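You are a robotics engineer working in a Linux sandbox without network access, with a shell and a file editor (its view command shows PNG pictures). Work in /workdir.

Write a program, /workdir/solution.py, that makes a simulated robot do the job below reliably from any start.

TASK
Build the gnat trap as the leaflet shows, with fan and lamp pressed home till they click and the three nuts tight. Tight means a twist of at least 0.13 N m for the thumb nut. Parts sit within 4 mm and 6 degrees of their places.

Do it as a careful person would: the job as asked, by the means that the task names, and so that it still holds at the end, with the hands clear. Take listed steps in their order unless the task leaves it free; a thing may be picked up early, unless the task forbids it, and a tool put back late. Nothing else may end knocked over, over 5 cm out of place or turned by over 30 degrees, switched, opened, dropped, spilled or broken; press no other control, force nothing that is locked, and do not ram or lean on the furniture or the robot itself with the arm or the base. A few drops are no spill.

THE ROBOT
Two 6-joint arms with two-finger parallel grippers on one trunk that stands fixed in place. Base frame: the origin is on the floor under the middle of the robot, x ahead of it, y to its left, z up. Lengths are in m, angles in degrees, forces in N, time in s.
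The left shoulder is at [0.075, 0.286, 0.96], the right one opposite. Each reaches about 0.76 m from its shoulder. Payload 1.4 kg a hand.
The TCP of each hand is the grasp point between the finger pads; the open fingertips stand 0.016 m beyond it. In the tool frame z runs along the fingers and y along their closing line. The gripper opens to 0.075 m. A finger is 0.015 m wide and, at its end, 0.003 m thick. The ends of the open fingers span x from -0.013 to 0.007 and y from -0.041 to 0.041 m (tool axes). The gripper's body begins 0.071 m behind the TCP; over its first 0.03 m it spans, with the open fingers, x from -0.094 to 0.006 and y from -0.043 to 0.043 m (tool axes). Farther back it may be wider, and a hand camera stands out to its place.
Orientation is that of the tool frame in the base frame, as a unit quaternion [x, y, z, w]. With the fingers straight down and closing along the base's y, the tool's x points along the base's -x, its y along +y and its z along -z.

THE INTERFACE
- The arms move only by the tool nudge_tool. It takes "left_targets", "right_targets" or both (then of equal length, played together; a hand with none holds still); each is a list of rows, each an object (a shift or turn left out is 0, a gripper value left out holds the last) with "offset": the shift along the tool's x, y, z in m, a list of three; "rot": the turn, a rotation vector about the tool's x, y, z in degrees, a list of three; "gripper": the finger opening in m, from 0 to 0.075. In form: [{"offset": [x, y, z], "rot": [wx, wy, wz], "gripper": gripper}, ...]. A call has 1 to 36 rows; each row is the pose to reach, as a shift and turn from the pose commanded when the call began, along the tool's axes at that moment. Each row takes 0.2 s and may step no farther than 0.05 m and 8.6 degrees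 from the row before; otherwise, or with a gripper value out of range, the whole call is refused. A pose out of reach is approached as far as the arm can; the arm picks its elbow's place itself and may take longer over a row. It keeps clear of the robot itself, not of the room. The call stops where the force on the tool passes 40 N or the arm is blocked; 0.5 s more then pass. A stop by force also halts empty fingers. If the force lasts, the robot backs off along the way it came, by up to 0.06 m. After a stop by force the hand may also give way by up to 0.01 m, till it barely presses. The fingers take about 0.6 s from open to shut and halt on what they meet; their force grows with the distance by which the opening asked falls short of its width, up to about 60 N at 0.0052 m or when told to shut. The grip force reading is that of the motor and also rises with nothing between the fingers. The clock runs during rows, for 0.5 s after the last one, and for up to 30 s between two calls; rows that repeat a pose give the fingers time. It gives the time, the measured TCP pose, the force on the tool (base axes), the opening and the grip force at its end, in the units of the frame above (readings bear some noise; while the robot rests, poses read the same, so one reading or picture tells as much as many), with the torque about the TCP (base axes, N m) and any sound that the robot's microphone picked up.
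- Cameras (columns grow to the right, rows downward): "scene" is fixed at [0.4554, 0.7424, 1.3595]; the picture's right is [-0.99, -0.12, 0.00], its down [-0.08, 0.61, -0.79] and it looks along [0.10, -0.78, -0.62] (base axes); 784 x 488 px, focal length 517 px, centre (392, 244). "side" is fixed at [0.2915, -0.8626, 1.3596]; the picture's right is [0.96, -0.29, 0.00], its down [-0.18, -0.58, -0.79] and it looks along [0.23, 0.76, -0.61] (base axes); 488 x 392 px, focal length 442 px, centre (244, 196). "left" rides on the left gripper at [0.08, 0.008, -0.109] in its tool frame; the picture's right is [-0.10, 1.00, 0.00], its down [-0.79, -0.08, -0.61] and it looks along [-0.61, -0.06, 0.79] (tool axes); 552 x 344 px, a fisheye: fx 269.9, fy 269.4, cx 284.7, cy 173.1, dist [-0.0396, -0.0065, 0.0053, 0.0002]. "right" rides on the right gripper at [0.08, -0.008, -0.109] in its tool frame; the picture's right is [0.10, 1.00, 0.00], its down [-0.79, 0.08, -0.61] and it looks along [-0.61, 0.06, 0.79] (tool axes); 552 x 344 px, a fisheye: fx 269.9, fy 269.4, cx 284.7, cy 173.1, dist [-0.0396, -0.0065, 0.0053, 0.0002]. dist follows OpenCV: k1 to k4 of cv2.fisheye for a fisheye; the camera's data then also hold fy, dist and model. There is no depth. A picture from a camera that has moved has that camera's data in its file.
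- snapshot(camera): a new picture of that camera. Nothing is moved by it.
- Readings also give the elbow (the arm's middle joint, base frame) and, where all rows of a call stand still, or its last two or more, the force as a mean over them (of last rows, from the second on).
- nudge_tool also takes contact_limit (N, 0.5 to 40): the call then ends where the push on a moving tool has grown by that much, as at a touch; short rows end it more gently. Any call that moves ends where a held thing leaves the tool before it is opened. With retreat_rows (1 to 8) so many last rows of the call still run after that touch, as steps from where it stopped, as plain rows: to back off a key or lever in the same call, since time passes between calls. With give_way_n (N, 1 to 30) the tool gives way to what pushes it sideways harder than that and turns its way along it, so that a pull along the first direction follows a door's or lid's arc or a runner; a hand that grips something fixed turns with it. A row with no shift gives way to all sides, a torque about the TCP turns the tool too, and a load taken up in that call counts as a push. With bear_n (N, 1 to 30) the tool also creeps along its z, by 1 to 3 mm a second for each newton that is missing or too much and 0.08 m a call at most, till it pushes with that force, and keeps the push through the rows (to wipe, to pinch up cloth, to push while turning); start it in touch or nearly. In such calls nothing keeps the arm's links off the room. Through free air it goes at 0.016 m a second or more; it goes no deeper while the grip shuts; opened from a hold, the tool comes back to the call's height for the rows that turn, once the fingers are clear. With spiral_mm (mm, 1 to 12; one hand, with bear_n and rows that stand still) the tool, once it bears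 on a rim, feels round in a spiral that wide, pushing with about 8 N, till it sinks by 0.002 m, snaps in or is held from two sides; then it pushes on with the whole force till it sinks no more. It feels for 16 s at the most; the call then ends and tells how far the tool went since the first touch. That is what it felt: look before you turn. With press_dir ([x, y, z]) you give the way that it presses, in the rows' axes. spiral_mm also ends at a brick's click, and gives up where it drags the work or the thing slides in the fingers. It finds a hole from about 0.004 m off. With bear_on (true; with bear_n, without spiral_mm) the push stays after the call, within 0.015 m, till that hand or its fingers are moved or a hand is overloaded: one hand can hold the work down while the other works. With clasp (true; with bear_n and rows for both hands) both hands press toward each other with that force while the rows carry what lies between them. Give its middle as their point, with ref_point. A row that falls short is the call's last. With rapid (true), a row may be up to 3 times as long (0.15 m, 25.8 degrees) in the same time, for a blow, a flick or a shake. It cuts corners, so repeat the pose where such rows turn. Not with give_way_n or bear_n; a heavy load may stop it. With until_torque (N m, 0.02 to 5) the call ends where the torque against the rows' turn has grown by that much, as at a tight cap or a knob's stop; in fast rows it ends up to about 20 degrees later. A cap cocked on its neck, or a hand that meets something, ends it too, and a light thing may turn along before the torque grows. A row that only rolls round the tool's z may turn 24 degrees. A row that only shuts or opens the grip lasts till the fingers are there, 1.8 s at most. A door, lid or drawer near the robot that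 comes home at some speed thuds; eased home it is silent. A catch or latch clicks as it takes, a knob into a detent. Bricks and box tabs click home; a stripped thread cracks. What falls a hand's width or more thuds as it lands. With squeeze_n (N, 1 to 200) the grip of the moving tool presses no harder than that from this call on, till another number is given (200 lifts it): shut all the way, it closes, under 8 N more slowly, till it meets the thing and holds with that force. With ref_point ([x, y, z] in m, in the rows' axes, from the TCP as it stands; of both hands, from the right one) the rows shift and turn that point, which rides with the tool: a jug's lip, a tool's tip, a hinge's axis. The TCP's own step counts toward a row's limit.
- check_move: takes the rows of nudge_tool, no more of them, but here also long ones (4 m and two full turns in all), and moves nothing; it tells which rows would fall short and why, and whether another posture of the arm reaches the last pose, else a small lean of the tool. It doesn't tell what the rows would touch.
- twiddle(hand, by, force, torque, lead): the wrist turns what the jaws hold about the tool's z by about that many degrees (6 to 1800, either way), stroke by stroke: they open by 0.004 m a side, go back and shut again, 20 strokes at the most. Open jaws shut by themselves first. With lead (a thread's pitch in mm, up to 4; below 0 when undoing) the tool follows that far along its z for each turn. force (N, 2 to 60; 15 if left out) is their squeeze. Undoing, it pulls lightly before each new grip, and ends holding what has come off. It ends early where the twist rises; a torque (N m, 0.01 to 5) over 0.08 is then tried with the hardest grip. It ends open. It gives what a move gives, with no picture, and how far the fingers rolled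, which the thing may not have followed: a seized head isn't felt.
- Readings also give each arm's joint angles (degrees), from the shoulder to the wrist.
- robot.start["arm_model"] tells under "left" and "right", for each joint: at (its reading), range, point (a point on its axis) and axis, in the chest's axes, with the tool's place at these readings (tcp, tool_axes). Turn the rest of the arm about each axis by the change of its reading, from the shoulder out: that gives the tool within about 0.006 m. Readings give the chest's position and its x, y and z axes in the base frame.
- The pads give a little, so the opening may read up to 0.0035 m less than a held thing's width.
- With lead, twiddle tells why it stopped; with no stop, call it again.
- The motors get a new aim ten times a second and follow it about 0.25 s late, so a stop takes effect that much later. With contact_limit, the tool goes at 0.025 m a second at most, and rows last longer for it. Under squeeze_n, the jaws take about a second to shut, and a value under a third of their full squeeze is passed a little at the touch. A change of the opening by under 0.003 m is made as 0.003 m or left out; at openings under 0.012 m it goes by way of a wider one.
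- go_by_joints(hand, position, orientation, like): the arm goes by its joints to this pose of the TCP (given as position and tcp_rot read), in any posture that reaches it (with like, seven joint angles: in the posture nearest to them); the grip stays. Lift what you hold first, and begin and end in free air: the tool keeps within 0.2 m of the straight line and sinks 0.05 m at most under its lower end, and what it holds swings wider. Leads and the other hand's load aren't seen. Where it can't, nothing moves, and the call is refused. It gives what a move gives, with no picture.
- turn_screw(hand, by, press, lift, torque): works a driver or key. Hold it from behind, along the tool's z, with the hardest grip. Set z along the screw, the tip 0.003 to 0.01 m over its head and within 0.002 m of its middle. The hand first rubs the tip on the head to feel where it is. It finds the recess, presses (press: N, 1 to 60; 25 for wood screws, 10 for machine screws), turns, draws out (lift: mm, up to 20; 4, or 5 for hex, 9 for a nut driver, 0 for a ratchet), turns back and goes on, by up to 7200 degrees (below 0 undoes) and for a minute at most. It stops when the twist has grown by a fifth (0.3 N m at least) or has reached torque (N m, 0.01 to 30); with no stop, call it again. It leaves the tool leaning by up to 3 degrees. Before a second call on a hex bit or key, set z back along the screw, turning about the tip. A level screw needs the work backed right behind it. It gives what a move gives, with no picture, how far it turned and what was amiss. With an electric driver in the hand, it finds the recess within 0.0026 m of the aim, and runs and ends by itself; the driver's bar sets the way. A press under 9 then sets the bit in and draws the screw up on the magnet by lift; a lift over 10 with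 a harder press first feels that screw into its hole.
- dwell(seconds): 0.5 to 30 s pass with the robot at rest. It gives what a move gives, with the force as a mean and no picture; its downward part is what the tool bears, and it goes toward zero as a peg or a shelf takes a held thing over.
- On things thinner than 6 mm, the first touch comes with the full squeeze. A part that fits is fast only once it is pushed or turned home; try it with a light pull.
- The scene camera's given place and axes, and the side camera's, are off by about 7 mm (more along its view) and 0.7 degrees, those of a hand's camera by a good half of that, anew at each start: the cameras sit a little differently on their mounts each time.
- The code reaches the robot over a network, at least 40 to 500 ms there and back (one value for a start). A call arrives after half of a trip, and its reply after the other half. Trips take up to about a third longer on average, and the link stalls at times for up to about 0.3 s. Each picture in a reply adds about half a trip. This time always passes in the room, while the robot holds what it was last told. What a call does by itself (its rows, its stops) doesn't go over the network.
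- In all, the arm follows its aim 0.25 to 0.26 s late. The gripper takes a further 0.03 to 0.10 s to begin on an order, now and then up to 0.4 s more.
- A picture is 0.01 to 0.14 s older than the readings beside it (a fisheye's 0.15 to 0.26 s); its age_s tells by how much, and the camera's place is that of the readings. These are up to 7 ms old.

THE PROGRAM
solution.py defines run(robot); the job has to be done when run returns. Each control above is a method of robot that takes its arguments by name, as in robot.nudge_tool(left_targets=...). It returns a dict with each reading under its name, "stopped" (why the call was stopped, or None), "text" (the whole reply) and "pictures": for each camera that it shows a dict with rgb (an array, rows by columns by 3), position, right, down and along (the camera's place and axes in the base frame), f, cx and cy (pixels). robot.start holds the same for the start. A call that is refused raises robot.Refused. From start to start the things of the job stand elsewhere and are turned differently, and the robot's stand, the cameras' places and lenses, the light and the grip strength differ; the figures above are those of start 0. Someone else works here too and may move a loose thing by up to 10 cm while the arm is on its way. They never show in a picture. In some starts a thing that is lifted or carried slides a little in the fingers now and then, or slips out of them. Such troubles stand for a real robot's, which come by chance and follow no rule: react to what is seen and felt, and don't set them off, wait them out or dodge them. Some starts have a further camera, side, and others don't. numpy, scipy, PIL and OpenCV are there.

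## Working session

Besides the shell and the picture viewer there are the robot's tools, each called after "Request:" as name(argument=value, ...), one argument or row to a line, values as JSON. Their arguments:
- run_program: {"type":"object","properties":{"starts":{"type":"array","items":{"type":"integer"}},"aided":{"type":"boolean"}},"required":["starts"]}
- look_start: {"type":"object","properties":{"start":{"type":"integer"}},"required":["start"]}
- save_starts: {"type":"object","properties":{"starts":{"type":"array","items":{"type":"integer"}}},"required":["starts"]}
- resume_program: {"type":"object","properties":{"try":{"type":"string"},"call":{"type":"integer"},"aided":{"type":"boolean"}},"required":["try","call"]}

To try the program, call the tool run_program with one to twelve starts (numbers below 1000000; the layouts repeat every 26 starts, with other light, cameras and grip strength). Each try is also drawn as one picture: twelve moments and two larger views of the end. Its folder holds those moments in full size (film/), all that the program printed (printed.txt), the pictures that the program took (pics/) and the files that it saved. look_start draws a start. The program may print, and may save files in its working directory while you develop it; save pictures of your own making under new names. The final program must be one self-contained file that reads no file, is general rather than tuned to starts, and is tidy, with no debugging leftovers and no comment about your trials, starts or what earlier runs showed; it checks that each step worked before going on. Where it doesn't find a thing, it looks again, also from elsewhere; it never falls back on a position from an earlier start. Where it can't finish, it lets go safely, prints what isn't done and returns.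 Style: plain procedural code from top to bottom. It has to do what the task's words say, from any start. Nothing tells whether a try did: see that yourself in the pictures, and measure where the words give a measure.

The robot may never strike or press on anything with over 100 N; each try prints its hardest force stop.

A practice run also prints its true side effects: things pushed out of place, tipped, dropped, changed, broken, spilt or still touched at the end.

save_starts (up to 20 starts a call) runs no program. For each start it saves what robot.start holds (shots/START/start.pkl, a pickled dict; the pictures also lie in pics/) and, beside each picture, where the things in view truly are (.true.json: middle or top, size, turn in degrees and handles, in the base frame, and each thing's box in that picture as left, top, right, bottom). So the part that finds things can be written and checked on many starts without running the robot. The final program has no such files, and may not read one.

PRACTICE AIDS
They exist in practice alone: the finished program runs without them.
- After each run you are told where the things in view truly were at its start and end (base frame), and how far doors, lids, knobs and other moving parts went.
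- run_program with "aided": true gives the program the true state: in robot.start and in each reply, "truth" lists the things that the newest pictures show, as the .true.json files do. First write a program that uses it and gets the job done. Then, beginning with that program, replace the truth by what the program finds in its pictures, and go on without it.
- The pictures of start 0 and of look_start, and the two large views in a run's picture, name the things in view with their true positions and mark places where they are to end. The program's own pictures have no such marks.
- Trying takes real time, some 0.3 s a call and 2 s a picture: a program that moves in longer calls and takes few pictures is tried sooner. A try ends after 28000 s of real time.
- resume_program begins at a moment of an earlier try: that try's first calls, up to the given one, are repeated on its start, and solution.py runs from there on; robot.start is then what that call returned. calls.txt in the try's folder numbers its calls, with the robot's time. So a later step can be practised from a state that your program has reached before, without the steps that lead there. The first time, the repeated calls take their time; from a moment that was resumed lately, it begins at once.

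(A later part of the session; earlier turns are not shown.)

```bash
cd /workdir; ls; wc -l src/*.py; cat tmp/build.py
```

```text
lib
old1
pics
runs
shots
solution.py
src
start0
tmp
  119 src/a_arm.py
  145 src/b_cal.py
  159 src/c_shapes.py
  114 src/d_see.py
  207 src/e_find.py
  163 src/f_know.py
  129 src/g_plan.py
  205 src/h_move.py
  181 src/i_hold.py
  428 src/j_task.py
   71 src/k_run.py
 1921 total
import sys,glob,base64,zlib,pickle
# build.py LAST [state.pkl] [extra.py]
src='\n\n'.join(open(f).read().strip('\n')+'\n' for f in sorted(glob.glob('/workdir/src/*.py')))
state=[a for a in sys.argv[2:] if a.endswith('.pkl')];extra=[a for a in sys.argv[2:] if a.endswith('.py')]
b=base64.b64encode(zlib.compress(open(state[0],'rb').read())).decode() if state else ''
if state: print('call',pickle.load(open(state[0],'rb'))[1])
out=src+''.join(open(e).read() for e in extra)+f'\nLAST={sys.argv[1]}\nSTATE={b!r}\n'+open('/workdir/tmp/hooks.py').read()
compile(out,'s','exec');open('/workdir/solution.py','w').write(out)
```

```bash
cd /workdir; cat src/j_task.py src/k_run.py
```

```text
# ------------------------------------------------------------------------------- handling parts

NUT_GAP, NUT_SEAT, NUT_START = 30, 167, 173
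ROOF_SEAT = shift(0, 0, 162)
TURNED = [0, 0, 0]


def middle(name):
    return apply(place_of(name), np.mean(solid_of(name)['bounds'], 0))


def loose(kind):
    return [name for name, thing in THINGS.items() if thing['kind'] == kind and thing['on'] is None]


def neighbours(point, reach):
    """The things on the table round a point, nearest first."""
    away = {name: norm(middle(name) - point) for name, thing in THINGS.items()
            if thing['on'] is None and name != 'leaflet'}
    return sorted([name for name in away if away[name] < reach], key=away.get)


def holds(hand, width):
    return max(1.5, width - 5) < gap_of(hand) < width + 5


def held_gaps(name):
    return gaps(THINGS[name]['kind'], inv(THINGS[name]['pose']))


def pick(hand, name, start, grip):
    """Takes a thing, given as one of its turned poses and a grip on that."""
    kind = THINGS[name]['kind']
    if kind in REVERSIBLE:
        put(name, start, None, resting_spread(start, 1, 1))
    grip = inv(place_of(name)) @ start @ grip
    CLICKS.clear()
    fingers(hand, taking_gap(hand, kind, place_of(name), grip, obstacles())[0])
    overhead = viewpoint(hand, middle(name), gap_of(hand), all_around(hand))
    if overhead is not None:
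        travel(hand, overhead)
        loosen(name, 2, 2)
        need(look([hand], name)[name] is not False, f'the {kind} is not where it was')
    way = need(way_out(hand, place_of(name) @ grip, gap_of(hand), obstacles()), f'no way to the {kind}')
    travel(hand, way[-1])
    loosen(name, 1, 1)
    need(look([hand], name)[name] is not False, f'the {kind} is not where it was')
    slide(hand, *[place_of(name) @ grip @ inv(way[0]) @ pose for pose in way[-2::-1]])
    look([hand], name)
    slide(hand, place_of(name) @ grip)
    fingers(hand, 0, squeeze_n=30)
    need(holds(hand, gaps(kind, grip)[0]), f'the fingers missed the {kind}')
    put(name, inv(grip), hand, np.diag([1.5, 1.5, 1.5, 2, 2, 2]) ** 2)
    slide(hand, lift_off(kind) @ place_of(hand))
    look([hand], name)


def carry(hand, name, target):
    """Brings a held thing near a target and sees how it lies in the fingers. Gives what aim_for does."""
    end, _ = need(aim_for(hand, name, target), 'the grip does not suit the place')
    tool = shift(0, 0, target[1] + 4) @ end @ inv(THINGS[name]['pose'])
    travel(hand, need(way_out(hand, tool, gap_of(hand), obstacles(), load_of(hand)), 'no way to the place')[-1])
    need(holds(hand, held_gaps(name)[0]), 'a part slipped out of the fingers')
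    look([hand], name, *neighbours(target[0][:3, 3], 120)[:2])
    return need(aim_for(hand, name, target), 'the grip does not suit the place')


def put_down(hand, name, target):
    end, fall = carry(hand, name, target)
    tool = end @ inv(THINGS[name]['pose'])
    travel(hand, shift(0, 0, target[1] + 4) @ tool)
    slide(hand, shift(0, 0, fall or -2) @ tool, step=3, touch=True)
    fingers(hand, held_gaps(name)[1])
    put(name, end, None, resting_spread(end, 3, 4))
    look([hand], name)
    park(hand)


def watch(hand, point, first_view, *poses):
    """Sets the other hand's camera to see a point from the side of a first view, clear of these
    poses of the hand. Gives the hands that look on."""
    other = OTHER[hand]
    sight = unit((point - (first_view @ CAMERA[hand])[:3, 3]) * [1, 1, 0])
    post = viewpoint(other, point, 75, all_around(other, *poses), sight)
    if post is None:
        park(other)
        return [hand]
    fingers(other, 75)
    travel(other, post)
    return [other, hand]


def insert(hand, name, onto, seat, entry, greatest):
    """Lines a held part up over its seat with both cameras, lowers it and lets it go. Where it meets
    the rim, it is lifted and tried again: a little to the side, or watched from elsewhere."""
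    def tool(height, turn=0):
        return aside @ place_of(onto) @ shift(0, 0, height) @ seat @ spin(Z, turn) @ inv(THINGS[name]['pose'])

    def off(height):
        return unscrew(inv(tool(height) @ THINGS[name]['pose']) @ place_of(name))

    def has_room():
        """Whether the part lies in the fingers as planned, or the way down is clear all the same."""
        cloud = all_around(hand)
        return norm(unscrew(inv(held) @ THINGS[name]['pose'])) < 6 or all(
            room(hand, tool(height), gap, cloud) > -1 for height in steps(fall, entry + 4, 12) for gap in held_gaps(name))

    def watch_from_side(first_view):
        return watch(hand, apply(place_of(onto) @ seat, [0, 0, entry]), first_view,
                     tool(entry), *[tool(fall, turn) for turn in turns])

    def see():
        need(holds(hand, held_gaps(name)[0]), 'a part slipped out of the fingers')
        need(look(eyes, 'base', onto, name)['base'], 'the base is not where it was')

    def sinks(height):
        slide(hand, tool(height or -2.5), step=3 if height > entry - 20 else 6, touch=True)
        above, push = off(height)[Z], NOW[hand + '_wrist_force'][Z]
        note('down', height, off(height)[:3], push)
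        return above + push < 8.7 if height > entry - 20 else 0.4 * above + push < 12

    kind, eyes = THINGS[name]['kind'], []
    turns = range(0, -61, -5) if kind == 'nut' else [0]
    for attempt in range(16):
        aside = shift(spin(Z, 69 * attempt)[:3, X] * (attempt % 2) * 0.55 * math.sqrt(max(0, attempt - 1)))
        loosen('base', 1, 0.5)
        if not (eyes and has_room()):
            park(OTHER[hand])
            end, fall = carry(hand, name, (place_of(onto) @ seat, entry, greatest))
            seat, held = inv(place_of(onto)) @ end, THINGS[name]['pose']
            eyes = watch_from_side(tool(entry))
            need(look(eyes[:1], 'base', onto)['base'] is not False, 'the base is not where it was')
            way = need(way_out(hand, tool(entry + 4), gap_of(hand), obstacles(), load_of(hand)), 'no way to the seat')
            travel(hand, between(way[0], way[:2][-1], 14)[0])
        elif attempt % 4 == 2:
            see()
            eyes = watch_from_side(place_of(eyes[0]))
        for _ in range(5):
            see()
            if not has_room():
                break
            miss = off(entry)
            note('miss', miss)
            slide(hand, tool(entry))
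            if norm(miss[:2]) < 2 and abs(miss[Z]) < 3.5 and norm(miss[3:]) < 4:
                break
        if has_room():
            if all(map(sinks, [entry - depth for depth in (12, 25, 60, 100) if entry - depth > fall + 3] + [fall])):
                break
            slide(hand, tool(entry + 1), step=5)
    else:
        need(False, f'the {kind} does not go in')
    if kind in ('rotor', 'lamp'):
        push_till_click(hand, tool(0))
    if kind == 'nut':
        start_thread(hand, [tool(-2.5, turn) for turn in turns])
    let_go(eyes, name, onto, seat)


def let_go(eyes, name, onto, seat):
    """Opens the fingers on a seated part and sees where it stays; from above, if need be."""
    hand, verdicts = THINGS[name]['on'], []
    fingers(hand, held_gaps(name)[1])
    put(name, seat, onto, np.diag([1.5, 1.5, 2, 2, 2, 1]) ** 2)
    loosen('base', 1, 0.5)
    try:
        back_out(hand)
        verdicts.append(look(eyes, 'base', name)[name])
        for eye in eyes:
            post = None if any(verdicts) else viewpoint(eye, middle(name), gap_of(eye), all_around(eye))
            if post is not None:
                travel(eye, post)
                verdicts.append(look([eye], 'base', name)[name])
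    finally:
        note('seen', verdicts, unscrew(inv(seat) @ THINGS[name]['pose']))
        put(name, place_of(name), None, SEATED)
    park(*eyes[::-1])
    need(any(verdicts) or False not in verdicts, 'the part does not show at its seat')


def push_till_click(hand, pose):
    """Pushes down at a pose, harder and harder, till something clicks or the wrist would give way."""
    for force in range(8, 63, 6):
        goal = command(hand, pose, force)
        if CLICKS or norm(unscrew(inv(command(hand, pose)) @ goal)[3:]) > 26:
            break
        played = play(hand, between(AIM[hand], goal, 3, 1) + [goal] * 2, touch=True)
        note('press', force, unscrew(inv(pose) @ place_of(hand)), norm(unscrew(inv(command(hand, pose)) @ goal)[3:]))
        if not played or NOW[hand + '_wrist_force'][Z] > 37:
            break
    goal = command(hand, pose)
    play(hand, between(AIM[hand], goal, 6, 2) + [goal], touch=True)


def start_thread(hand, poses):
    """Turns a held nut onto its rod through these poses, as far as the arm has room."""
    def free(pose):
        raised = shift(0, 0, 2) @ pose
        return room(hand, raised, NUT_GAP, cloud) > 2 and way_out(hand, raised, NUT_GAP, cloud, (), 1)

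    cloud = all_around(hand)
    poses = poses[:1] + list(itertools.takewhile(free, poses[1:]))
    note('thread', 5 * len(poses) - 5)
    play(hand, [command(hand, pose, 3) for pose in poses] + [command(hand, poses[-1])] * 2, touch=True)


def set_fingertips(name, point, move=np.zeros(3)):
    """Sets shut fingertips on a point of a thing, with room for a move from there.
    Gives the hands that look on, the touching one last, and its pose; or None."""
    def tool(height, share=0):
        return shift(apply(place_of(name), point) + height * UP + share * move) @ lean

    cloud, beside, choices = obstacles(), obstacles([name]), []
    # Far out, the hand is rolled onto its side, so that its camera clears the table.
    leans = [(pitch, 0) for pitch in range(0, 61, 5)] + list(itertools.product((52, 57, 62, 67), (-78, 78)))
    for hand, (pitch, roll), heading in itertools.product(SIDE, leans, range(-120, 121, 8)):
        lean = pointing(heading, pitch) @ spin(Z, roll) @ shift(-5.5, 0, -16)
        q = joints_to(hand, tool(0))
        if slack(q) > 3 and slack(joints_to(hand, tool(20))) > 3:
            choices.append((pitch / 20 + abs(q[4] - 90) / 15 + abs(q[5]) / 60 + max(0, 10 - slack(q)) / 3, hand, lean))
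    for _, hand, lean in sorted(choices, key=lambda choice: choice[0]):
        if (min(room(hand, tool(6), 0, cloud), *[room(hand, tool(2, share), 0, beside) for share in (0.5, 1)]) > 3
                and way_out(hand, tool(8), 0, cloud, (), 1)):
            break
    else:
        return None
    note('plan press', name, hand, round(math.degrees(math.acos(-lean[Z, Z]))))
    fingers(hand, 0, squeeze_n=30)
    eyes = watch(hand, apply(place_of(name), point), tool(0), tool(0), tool(40), tool(40, 1))
    travel(hand, tool(8))
    bottom = 'base' if THINGS[name]['on'] else name
    loosen(bottom, 1, 0.5)
    need(look(eyes, bottom, name)[bottom] is not False, 'a part is not where it was')
    slide(hand, tool(5))
    slide(hand, tool(-2), step=2, touch=True)
    return eyes, tool(0)


def press_home(name):
    """Presses on a part's top till it clicks, unless it did so while it was held."""
    if not CLICKS:
        eyes, pose = need(set_fingertips(name, solid_of(name)['bounds'][1] * UP), f'no hand can press on the {name}')
        push_till_click(eyes[-1], pose)
        slide(eyes[-1], shift(0, 0, 10) @ pose, touch=True)
        loosen('base', 1, 0.5)
        look(eyes[:1], 'base', name)
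        park(*eyes[::-1])
    need(bool(CLICKS), f'the {name} did not click')


def drag(name):
    """Draws a part 50 mm into the open, with fingertips pressed on its top. Gives whether it could."""
    def merit(way):
        clear = [cdist((skin[::4] + length * way)[:, :2], cloud[:, :2]).min() for length in (0, 10, 25, 50)]
        astray = norm((centre + 50 * way)[:2] - [450, np.clip(centre[Y], -300, 300)])
        return 10 * min(0, min(clear) - min(clear[0], 4)) + min(clear[-1], 25) - 0.4 * astray

    skin, centre, cloud = apply(place_of(name), solid_of(name)['skin']), middle(name), obstacles([name])
    for way, lead in itertools.product(sorted(circle(2, 1), key=merit)[:-8:-1], (0, 1)):
        spot = centre + lead * way * (((skin - centre) @ way).max() - 6)
        top = np.argmax(skin[:, Z] - 1.5 * norm((skin - spot)[:, :2], axis=1))
        touch = set_fingertips(name, solid_of(name)['skin'][top], 50 * way)
        if touch:
            break
    else:
        return False
    eyes, pose = touch
    lengths = [0, 0, *50 * smooth_shares(16), 50]
    play(eyes[-1], [command(eyes[-1], shift(length * way) @ pose, 5) for length in lengths], touch=True)
    slide(eyes[-1], shift(50 * way + 12 * UP) @ pose, step=3, touch=True)
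    THINGS[name]['pose'] = shift(50 * way) @ place_of(name)
    loosen(name, 6, 7)
    back_out(eyes[-1])
    look(eyes[::-1], name)
    park(*eyes[::-1])
    return True


def bring_nearer(names, target):
    """Puts one of these parts down where, and as, a hand can take it to the target; failing that,
    drags one. Gives whether it could."""
    for name in names:
        kind, cloud, relays = THINGS[name]['kind'], obstacles([name]), []
        ways = list(good_ways(name, cloud))
        for place in free_places(name, 60, 0):
            first = len(relays) < 3 and plan(kind, ways, place, cloud)
            second = first and plan(kind, ways_to_take(kind, place[0], cloud), target, cloud)
            if second:
                relays.append((first[0] + second[0], first[1:], place))
        if relays:
            _, (hand, start, grip), place = min(relays, key=lambda relay: relay[0])
            note('plan relay', name, hand, place[0][:3, 3], len(relays))
            pick(hand, name, start, grip)
            put_down(hand, name, place)
            return True
    return any(map(drag, names))


def seated(kind, onto, seat):
    """Whether a loose part of this kind was last seen at this seat; from then on it counts as mounted."""
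    for name in loose(kind):
        off = inv(place_of(onto) @ seat) @ place_of(name)
        if norm(off[:3, 3]) < 4 and norm(off[:3, Z] - UP) * np.clip(SHAPES[kind]['bounds'][1][X], 15, 50) < 3:
            put(name, seat @ spin(Z, bearing(off[:3, X])), onto, SEATED)
            return True
    return False


def mount(kind, onto, seat, entry, greatest):
    """Brings a part of this kind to its seat, till it is seen to sit there."""
    for _ in range(6):
        if seated(kind, onto, seat):
            return
        need(bool(loose(kind)), f'no {kind} is in sight')
        target, plans = (place_of(onto) @ seat, entry, greatest), []
        for name in loose(kind):
            cloud = obstacles([name])
            found = plan(kind, ways_to_take(kind, place_of(name), cloud), target, cloud)
            plans += [(*found, name)] if found else []
        if plans:
            cost, hand, start, grip, name = min(plans, key=lambda found: found[0])
            note('plan', name, hand, round(math.degrees(math.acos(-grip[Z, Z]))), round(cost, 1))
            pick(hand, name, start, grip)
            insert(hand, name, onto, seat, entry, greatest)
        else:
            need(bring_nearer(loose(kind), target), f'no hand can reach the {kind}')
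    need(False, f'the {kind} does not stay at its seat')


def on_rod(rod, height):
    return spin(Z, 120 * rod) @ shift(ROD_RING, 0, height)


def nut_seat(rod):
    """Where the nut is on its rod, whose thread rises by 1 mm a turn."""
    return on_rod(rod, max(NUT_SEAT, NUT_START - TURNED[rod] / 360))


def nut_on(rod):
    return next((name for name, thing in THINGS.items() if thing['kind'] == 'nut' and thing['on'] == 'base'
                 and norm((thing['pose'] - nut_seat(rod))[:3, 3]) < 20), None)


def fetch_nuts():
    """Brings nearer the nuts that would be out of reach behind the finished trap."""
    for name in loose('nut') * 3:
        parts = [part for kind in GRIPS for part in loose(kind)]
        cloud = np.vstack([obstacles(parts), skin_of(SHAPES['roof'], place_of('base') @ ROOF_SEAT)])
        if not any(good_ways(name, cloud)):
            bring_nearer([name], (place_of('base') @ nut_seat(0), 5, 0))


def fasten(rod):
    """Puts a nut on a rod, unless it has one, and tightens it."""
    if not (nut_on(rod) or seated('nut', 'base', nut_seat(rod))):
        TURNED[rod] = 0
        mount('nut', 'base', nut_seat(rod), 5, 0)
    checkpoint(STEPS.index(('a nut', fasten, rod)))  # dev
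    tighten(nut_on(rod), rod)


def tighten(name, rod):
    """Runs a nut down in strokes. Near its seat the hand bears down on it, to keep the base still, and
    turns it step by step: till the twist has stayed well past the mark, or even so turns the base."""
    def tool(heading, height=0):
        return shift(place_of(name)[:3, 3] + height * UP) @ spin(Z, heading) @ grip

    def arc(start, end, force=0):
        shares = smooth_shares(3 + math.ceil(abs(end - start) / 15))
        return [command(hand, tool(start + (end - start) * share), force) for share in [*shares[1:], 1, 1]]

    def twist(script, squeeze=200):
        need(play(hand, script, touch=True, rapid=True, squeeze_n=squeeze), 'the hand met something')
        if not holds(hand, gaps('nut', grip)[0]):
            put(name, place_of(name), None, SEATED)
            need(False, 'the fingers missed the nut')
        return NOW[hand + '_torque'][Z]

    def steady(reading):
        return np.mean([reading, twist([AIM[hand]] * 2), twist([AIM[hand]] * 2)])

    def base_turn():
        """How far the base has turned since the last look; a full turn if it is not found."""
        before = place_of('base')
        loosen('base', 1.5, 1.5)
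        return abs(unscrew(inv(before) @ place_of('base'))[5]) if look(eyes, 'base', name)['base'] else 360

    foot = (place_of('base') @ on_rod(rod, NUT_SEAT + 3))[:3, 3]
    hand, grip, first, last = need(swing_for(shift(foot), obstacles([name])), 'no hand can turn the nut')
    note('plan turn', name, hand, round(math.degrees(math.acos(-grip[Z, Z]))), first, last)
    fingers(hand, NUT_GAP)
    eyes = watch(hand, foot, tool(first), *[tool(heading) for heading in steps(last, first, 25)])
    travel(hand, tool(first, 14))
    rise, firm = 0, 0
    for stroke in range(200):
        near = TURNED[rod] + first - last > 360 * (NUT_START - NUT_SEAT) - 60 or rise > 0.15
        if near or stroke % 4 == 0:
            turn = base_turn()
            note('nut z', THINGS[name]['pose'][Z, 3], TURNED[rod], 'turn', turn, 'base', place_of('base')[:2, 3], bearing(place_of('base')[:3, X]))
            if firm > 0.15 and turn > 4:
                break
            need(turn < 360, 'the base is not where it was')
            slide(hand, tool(first), step=4)
        heading, idle, rise = first, 0, min(rise, 0.4)
        if near:
            idle = steady(twist([0] + [command(hand, tool(first), force) for force in (5, 10, 15, 20, 20, 20)]))
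            note('idle', idle, NOW[hand + '_wrist_force'])
        while heading > last and firm < 0.42 and rise <= 0.4:
            by = min(heading - last, 15 if rise > 0.12 else 25) if near else heading - last
            rise = twist(arc(heading, heading - by, 20)) - idle if near else twist([0] + arc(first, last), 35)
            if near and rise > 0.14:
                rise = steady(rise + idle) - idle
            firm = max(0, firm + np.clip(rise - 0.17, -0.04, 0.3)) if near else 0
            heading, TURNED[rod] = heading - by, TURNED[rod] + by
            THINGS[name]['pose'][Z, 3] = nut_seat(rod)[Z, 3]
            note('twist', TURNED[rod], rise, firm, NOW[hand + '_wrist_force']) if near else 0
        release = [command(hand, tool(heading), force) for force in (12, 5, 0, 0) if near] + [NUT_GAP]
        if firm >= 0.42:
            play(hand, release, touch=True)
            break
        play(hand, release + arc(heading, first)[:-1], rapid=True)
        need(TURNED[rod] < 4800, 'the nut does not get tight')
    back_out(hand)
    lost = base_turn() == 360
    note('tight', lost, THINGS[name]['pose'][Z, 3], TURNED[rod], 'base', place_of('base')[:2, 3], bearing(place_of('base')[:3, X]))
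    park(*eyes[::-1])
    if lost:
        survey()
# ------------------------------------------------------------------------------- the job

# The leaflet's steps. To mount a part: its kind, what it goes on, its seat there, the height
# over the seat at which it is lined up, and the height from which it may be let slide.
STEPS = [('the nuts out of reach', fetch_nuts),
         ('the cup', mount, 'cup', 'base', shift(0, 0, 24), 9, 3),
         ('the lure', mount, 'lure', 'cup', shift(0, 0, 4), 10, 3),
         *[('a short spacer', mount, 'short', 'base', on_rod(rod, 24), 154, 45) for rod in range(3)],
         ('the duct', mount, 'duct', 'base', shift(0, 0, 68), 110, 40),
         ('the fan', mount, 'rotor', 'duct', shift(0, 0, 12), 12, 0),
         ("the fan's click", press_home, 'rotor'),
         ('the grid', mount, 'grid', 'duct', shift(0, 0, 28), 10, 0),
         ('the lamp', mount, 'lamp', 'grid', shift(0, 0, 11), 16, 0),
         ("the lamp's click", press_home, 'lamp'),
         *[('a long spacer', mount, 'long', 'base', on_rod(rod, 74), 104, 30) for rod in range(3)],
         ('the roof', mount, 'roof', 'base', ROOF_SEAT, 16, 0),
         *[('a nut', fasten, rod) for rod in range(3)]]


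def clear_hands():
    """Puts down what a hand still holds, opens the fingers and takes both hands out of the way."""
    for name, thing in list(THINGS.items()):
        hand = thing['on']
        if hand in SIDE:
            fingers(hand, 0)
            falls = (0, 8, 30) if holds(hand, held_gaps(name)[0]) else ()
            places = (place for fall in falls for place in free_places(name, 40, fall))
            place = next((place for place in places if aim_for(hand, name, place)), None)
            if place is None:
                fingers(hand, held_gaps(name)[1])
                del THINGS[name]
            else:
                put_down(hand, name, place)
    for hand in sorted(SIDE, key=lambda hand: place_of(hand)[Z, 3]):
        fingers(hand, gap_of(hand) + 10)
        park(hand)


def run(robot):
    ROBOT['robot'] = robot
    NOW.update(robot.start)
    for hand in SIDE:
        AIM[hand], JOINTS[hand] = reading(hand), joints_for(hand, reading(hand))
    done, troubles, in_sight = 0, 0, False
    done, in_sight = restore()  # dev
    while done < len(STEPS) and troubles < 6:
        _, action, *details = STEPS[done]
        try:
            if not in_sight:
                if THINGS:
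                    clear_hands()
                seats = [(details[0], place_of(details[1]) @ details[2])] if action is mount and THINGS else []
                if not survey(*seats):
                    survey(*seats)
                in_sight = True
            if checkpoint(done): break  # dev
            action(*details)
            done, troubles = done + 1, 0
        except (RuntimeError, robot.Refused) as trouble:
            print(f'Trouble with {STEPS[done][0]}: {trouble}.')
            note('TROUBLE', trouble, traceback.extract_tb(trouble.__traceback__)[-2].lineno)
            troubles, in_sight = troubles + 1, False
    if done < len(STEPS) and troubles:
        try:
            clear_hands()
        except (RuntimeError, robot.Refused):
            for hand in SIDE:
                fingers(hand, 75)
        print('Not done:', ', '.join(step[0] for step in STEPS[done:]))
    else:
        print('The gnat trap is built.')
```

```bash
cd /workdir; cat src/g_plan.py src/i_hold.py
```

```text
# ------------------------------------------------------------------------------- finding ways

ARM_RADIUS = 40
# Balls (x, y, z, radius) that cover the front of the plate on which the arms stand.
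PLATE = np.insert(lattice((55, 95, 135), steps(-405, 405, 27), (70, 128)), 3, 34, axis=1)


def joints_to(hand, pose):
    """The joint readings that bring the hand truly to the pose; they may lie past the limits."""
    errors = BELIEF['errors'][ARM[hand]]
    aim = joints_for(hand, pose)
    q = aim - errors[OFFSET]
    for _ in range(3):
        if slack(q) > -6 and q[2] > LOWEST[2]:
            q = q + aim - joints_for(hand, true_hand(hand, q, errors))
    return q


def arm_balls(hand, q):
    """Centres of balls that cover the upper arm, and of those that cover the forearm and the wrist."""
    _, elbow, fore, wrist, _ = chain(hand, q)
    return (apply(elbow, [(0, 0, -35 * i) for i in range(10)]),
            np.vstack([apply(fore, [(-35 * i, 0, 0) for i in range(8)]),
                       apply(wrist, [(0, 0, 37), (0, 0, 0), (30, 0, 0), (55, 0, 0)])]))


def load_of(hand):
    return [(solid_of(name), thing['pose']) for name, thing in THINGS.items() if thing['on'] == hand]


def skin_of(solid, pose):
    return np.insert(apply(pose, solid['skin']), 3, 0, axis=1)


def arm_cloud(hand, pose):
    bodies = hand_bodies(pose, gap_of(hand)) + [(solid, pose @ held) for solid, held in load_of(hand)]
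    corners = np.vstack([apply(place, solid['corners'][::1 + len(solid['corners']) // 100]) for solid, place in bodies])
    balls = np.vstack(arm_balls(hand, joints_for(hand, pose)))
    return np.vstack([np.insert(balls, 3, ARM_RADIUS + 10, axis=1), np.insert(corners, 3, 15, axis=1)])


def obstacles(without=()):
    """Balls that cover the plate and the things which no hand holds."""
    return np.vstack([PLATE] + [skin_of(solid_of(name), place_of(name)) for name, thing in THINGS.items()
                                if thing['on'] not in SIDE and name not in without])


def room(hand, pose, gap, cloud, load=()):
    """The least distance of the arm and its load from the table, the obstacles and the end of
    its reach, up to 30."""
    q = joints_for(hand, pose)
    least = 30 if slack(q) > 12 else min(30, 6 * slack(joints_to(hand, pose)) - 4)
    if least < -9:
        return least
    upper, balls = arm_balls(hand, q)
    near = np.vstack([cloud.compress(cdist([apply(pose, [-10, 0, -60])], cloud[:, :3])[0] < 220, 0),
                      np.insert(upper, 3, ARM_RADIUS + 5, axis=1)]).T.copy()
    for solid, place in hand_bodies(pose, gap) + [(solid, pose @ held) for solid, held in load]:
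        low, high = np.array(solid['bounds'])[..., None]
        local = place[:3, :3].T @ near[:3] - place[:3, :3].T @ place[:3, 3:]
        around = np.flatnonzero(np.maximum(low - local, local - high).max(0) < least + near[3])
        # A fingertip may brush the table.
        least = min(least, apply(place, solid['corners'])[:, Z].min() + 2.5 * (solid is FINGER))
        if len(around):
            least = min(least, (distance(solid, local.T[around]) - near[3, around]).min())
    tall = cloud.compress(cloud[:, Z] + cloud[:, 3] > balls[:, Z].min() - ARM_RADIUS - least, 0)
    return (cdist(balls, tall[:, :3]).min(0) - tall[:, 3] - ARM_RADIUS).min(initial=least)


def way_out(hand, pose, gap, cloud, load=(), least=-2):
    """Poses that lead in straight lines from a pose among things into open space, or None.
    Plans ask for some room to spare; a move that is under way makes do with less."""
    start = room(hand, pose, gap, cloud, load)
    if start > 20:
        return [pose]
    ahead = spin(Z, bearing(pose[:3, Z] - pose[:3, X]))
    margins = [margin for margin in (8, 4, 1, -0.5, -2) if margin >= least]
    for margin, lift, turn, rise in itertools.product(margins, (0, 15), (0, 25, -25, 60, -60), (90, 60, 35, 12)):
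        if rise == 90 and (lift or turn):
            continue
        corner = shift(0, 0, lift) @ pose
        direction = (ahead @ spin(Z, turn) @ spin(Y, rise))[:3, X] * -1
        for place in between(pose, corner, 8)[:lift] + between(corner, shift(direction * 260) @ corner, 8):
            free = room(hand, place, gap, cloud, load)
            if free < min(margin, start - 0.5):
                break
            if free > 20:
                return [pose, corner, place] if lift and place[Z, 3] > corner[Z, 3] else [pose, place]
    return None


def route(hand, start, goal, gap, cloud, load=()):
    """Joint angles that lead through open space from one pose to another, or None."""
    def clear(a, b):
        shares = RANDOM.permutation(steps(0, 1, 2 / (np.abs(b - a).max() + 0.1)))
        return all(room(hand, chain(hand, a + share * (b - a))[-1], gap, cloud, load) > least for share in shares)

    def raised(pose, scale):
        inward = unit((SHOULDER[hand] - pose[:3, 3]) * [1, 1, 0])
        return shift(scale * (RANDOM.random() * UP + RANDOM.random() * inward + RANDOM.normal(0, 0.25, 3))) @ pose

    least = min(13, room(hand, start, gap, cloud, load) - 1)
    for scale in [0] + list(np.linspace(60, 450, 300)):
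        vias = [raised(pose, scale) for pose in (start, goal) if scale and RANDOM.random() < 0.8]
        stops = [joints_for(hand, pose) for pose in [start, *vias, goal]]
        if all(slack(joints_to(hand, pose)) > 3 for pose in vias) and all(map(clear, stops, stops[1:])):
            return [joints_to(hand, pose) for pose in [*vias, goal]]
    return None


def viewpoint(hand, target, gap, cloud, across=None):
    """A free pose from which the hand's camera sees the target point: steeply from above, or at
    right angles to a direction. None if there is none."""
    others = [(solid_of(name), place_of(name)) for name in THINGS if THINGS[name]['on'] not in SIDE
              and distance(solid_of(name), apply(inv(place_of(name)), target[None]))[0] > 12]
    choices = []
    for heading, pitch, away in itertools.product(range(-120, 121, 15), range(-15, 61, 15), (200, 250, 310, 380, 450)):
        axes = pointing(heading, pitch)
        sight = (axes @ CAMERA[hand])[:3, :3] @ unit(np.array([0, -0.22, 1]))
        eye = target - away * sight
        cost = away / 100 + (pitch / 30 if across is None else 4 * abs(sight @ across) + abs(pitch - 45) / 60)
        pose = shift(eye - apply(axes, CAMERA[hand][:3, 3])) @ axes
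        q = joints_for(hand, pose)
        if slack(q) > 6 and pose[Z, 3] > 110:
            choices.append((cost + (abs(q[4] - 90) + abs(q[5])) / 300, eye, pose))
    for _, eye, pose in sorted(choices, key=lambda choice: choice[0]):
        if room(hand, pose, gap, cloud) > 25 and not hidden(others, target[None], eye, 6)[0]:
            return pose
    return None
# ------------------------------------------------------------------------------- choosing grips

# Each kind's grips, best first: the width to grip, its depth beyond the TCP and its height on the part.
GRIPS = {'cup': [(3, 9, 32)], 'duct': [(3, 9, 26)], 'lure': [(25, 10, 17)], 'rotor': [(16, 11, 17)],
         'grid': [(26, 10, 18.5)], 'lamp': [(20, 10, 33), (20, 10, 27), (22, 10, 16), (12, 13, 6)],
         'short': [(16, 6, 34), (16, 6, 24)], 'long': [(16, 4, 62), (16, 4, 76)],
         'roof': [(24, 4, 28)], 'nut': [(22, 11, 8.5)]}


def grips(kind, lying):
    """Tool poses in the thing's frame, each with a cost for its awkwardness, cheapest first."""
    pitches = ([*range(40, 141, 10), *range(-120, -39, 10)] if lying
               else [*range(-15, 50, 3 if kind == 'cup' else 5), *range(50, 72, 2)])
    found = []
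    for pitch, (rank, (width, depth, height)) in itertools.product(pitches, enumerate(GRIPS[kind])):
        lean = pointing(0, pitch) @ shift(-1, 0, -max(depth, (20 - width / 2) * lying))
        for heading in np.arange(0, 120, 7.5) if kind in ('duct', 'roof') else [0]:
            for side in (-39.5, 39.5) if kind in ('cup', 'duct') else [0]:
                ahead = 0.27 * pitch - 7 if side else 0
                found.append((abs(abs(pitch) - 25) / 60 + rank, spin(Z, heading) @ shift(ahead, side, height) @ lean))
    return sorted(found, key=lambda grip: grip[0])


def gaps(kind, grip):
    """The openings for holding and for letting go."""
    width = min(GRIPS[kind], key=lambda hold: abs(hold[2] - (grip @ PADS)[Z, 3]))[0]
    return width, max(13, width + 5)


def taking_gap(hand, kind, pose, grip, cloud):
    """The opening for taking a thing, which is narrower in a tight spot, and the room that it leaves."""
    width = gaps(kind, grip)[0]
    for gap in (width + 14, max(13, width + 8)):
        least = room(hand, pose @ grip, gap, cloud)
        if not -2.2 < least < 1:
            break
    return gap, least


def turned(kind, pose):
    """The poses that look the same as this one."""
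    ends = [pose]
    if kind in REVERSIBLE and lies(pose):
        ends.append(pose @ shift(0, 0, SHAPES[kind]['bounds'][1][Z]) @ spin(Y, 180))
    step = {'duct': 120, 'roof': 120, 'cup': 3}.get(kind, 7.5)
    return [end @ spin(Z, angle) for end in ends for angle in np.arange(0, 360, step)]


def cheapest(hand, kind, pose, grip, judge):
    """The three best turns of a pose for a grip, as (cost, pose, what the judge found)."""
    options, best = [], []
    for option in turned(kind, pose):
        tool = option @ grip
        if abs(tool[Z, Y]) < (0.62 if lies(pose) else 0.3):
            q = joints_for(hand, tool) - BELIEF['errors'][ARM[hand]][OFFSET]
            strain = (abs(q[4] - 90) + abs(q[5])) / 200 + max(0, 8 - slack(q)) / 8 + 5 * abs(tool[Z, Y])
            options += [(strain, option)] * int(slack(q) > -4)
    for strain, option in sorted(options, key=lambda option: option[0]):
        if best and strain > best[0][0]:
            break
        cost, finding = judge(option)
        if cost < math.inf:
            best = sorted(best + [(strain + cost, option, finding)], key=lambda option: option[0])
    return best[:3]


def tightness(least):
    return 7 / (min(least, 8) + 2) - 0.7


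def ways_to_take(kind, pose, cloud):
    """Yields each grip's awkwardness with a hand, the grip and the best turns of the thing's pose."""
    def judge(option):
        least = taking_gap(hand, kind, option, grip, cloud)[1]
        return tightness(least) if least > 0.8 else math.inf, None

    cloud = np.vstack([cloud, skin_of(SHAPES[kind], pose)])
    for (awkward, grip), hand in itertools.product(grips(kind, lies(pose)), SIDE):
        turns = cheapest(hand, kind, pose, grip, judge)
        if turns:
            yield awkward, hand, grip, turns


def seat_options(hand, kind, target, grip, cloud, margin=0.8):
    """Turns of a target (pose, height to start from, greatest fall), each with its best fall."""
    pose, entry, greatest = target

    def judge(option):
        tool, best, least = option @ grip, (math.inf, None), 30
        spare = slack(joints_to(hand, shift(0, 0, entry + 4) @ tool))
        if spare < 2 + margin:
            return best
        for height in sorted({*steps(0, entry + 4, 12), *steps(0, greatest, 4)}, reverse=True):
            least = min(least, *[room(hand, shift(0, 0, height) @ tool, gap, cloud) for gap in gaps(kind, grip)])
            if least < margin:
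                break
            if height <= greatest:
                best = min(best, (tightness(least) + 2.5 * height / max(1, greatest), height))
        return best[0] + max(0, 8 - spare) / 8, best[1]

    return cheapest(hand, kind, pose, grip, judge)


def lift_off(kind):
    """How far a thing is first lifted straight up; the long spacers stand on pegs."""
    return shift(0, 0, 25 if kind == 'long' else 6)


def can_pick(hand, kind, pose, grip, cloud):
    solid = SHAPES[kind]
    around = np.vstack([cloud, skin_of(solid, pose)])
    return (way_out(hand, pose @ grip, taking_gap(hand, kind, pose, grip, around)[0], around, (), 1)
            and way_out(hand, lift_off(kind) @ pose @ grip, gaps(kind, grip)[0], cloud, [(solid, inv(grip))], 1))


def good_ways(name, cloud):
    """The ways to take a thing that the hand can also reach and leave."""
    kind = THINGS[name]['kind']
    return ((awkward, hand, grip, turns[:1]) for awkward, hand, grip, turns in ways_to_take(kind, place_of(name), cloud)
            if can_pick(hand, kind, turns[0][1], grip, cloud))


def can_seat(hand, kind, pose, entry, fall, grip, cloud, least=1):
    shut, opened = gaps(kind, grip)
    return (way_out(hand, shift(0, 0, entry + 4) @ pose @ grip, shut, cloud, [(SHAPES[kind], inv(grip))], least)
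            and way_out(hand, shift(0, 0, fall) @ pose @ grip, opened, cloud, (), least))


def plan(kind, ways, target, cloud):
    """Of these ways to take a thing, the best to bring it to a target: (cost, hand, turned pose, grip) or None."""
    choices = []
    for awkward, hand, grip, turns in ways:
        if len(choices) > 5 and awkward + 0.3 > min(choice[0] for choice in choices):
            break
        choices += [(awkward + a + b, hand, start, grip, end, fall)
                    for b, end, fall in seat_options(hand, kind, target, grip, cloud) for a, start, _ in turns]
    for cost, hand, start, grip, end, fall in sorted(choices, key=lambda choice: choice[0])[:40]:
        if can_pick(hand, kind, start, grip, cloud) and can_seat(hand, kind, end, target[1], fall, grip, cloud):
            return cost, hand, start, grip
    return None


def aim_for(hand, name, target):
    """The best turn of a target for the thing as it is held, and its fall; or None."""
    kind, grip, cloud = THINGS[name]['kind'], inv(THINGS[name]['pose']), obstacles()
    for _, end, fall in seat_options(hand, kind, target, grip, cloud, -1):
        if can_seat(hand, kind, end, target[1], fall, grip, cloud, -0.5):
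            return end, fall
    return None


def free_places(name, count, fall):
    """Targets for putting a thing down on the bare table, between the places where things stood."""
    kind, cloud = THINGS[name]['kind'], obstacles([name])
    ways, found = postures(kind), []
    for _ in range(20 * count):
        spot = RANDOM.dirichlet([0.6] * 3) @ RANDOM.choice(GROUND, 3)
        pose = shift(spot, 0) @ spin(Z, RANDOM.uniform(0, 360)) @ ways[RANDOM.integers(len(ways))][0]
        steady = lies(pose) or kind not in ('lamp', 'long')
        footprint = apply(pose, SHAPES[kind]['corners'])[::3, :2]
        if steady and len(found) < count and cdist([*footprint, spot], cloud[:, :2]).min() > 20:
            found.append((pose, fall + 12, fall))
    return found


def swing_for(foot, cloud):
    """The hand, the grip and the first and last heading that turn a nut the farthest in one stroke."""
    swings, (_, depth, height) = [], GRIPS['nut'][0]
    for hand, pitch in itertools.product(SIDE, range(20, 56, 5)):
        grip, run = shift(0, 0, height) @ pointing(0, pitch) @ shift(-1, 0, -depth), []
        for heading in range(-175, 180, 5):
            tool = foot @ spin(Z, heading) @ grip
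            free = slack(joints_to(hand, tool)) > 3 and room(hand, tool, NUT_GAP, cloud) > 2
            run = run + [heading] if free else []
            if len(run) > 4:
                reach, mean = min(100, run[-1] - run[0]) / 2, np.mean(run)
                swings.append((min(len(run), 25) - abs(pitch - 35) / 15, hand, grip, mean + reach, mean - reach))
    for _, hand, grip, first, last in sorted(swings, key=lambda swing: -swing[0]):
        if all(way_out(hand, foot @ spin(Z, heading) @ grip, NUT_GAP, cloud, (), 1) for heading in (first, last)):
            return hand, grip, first, last
    return None
```

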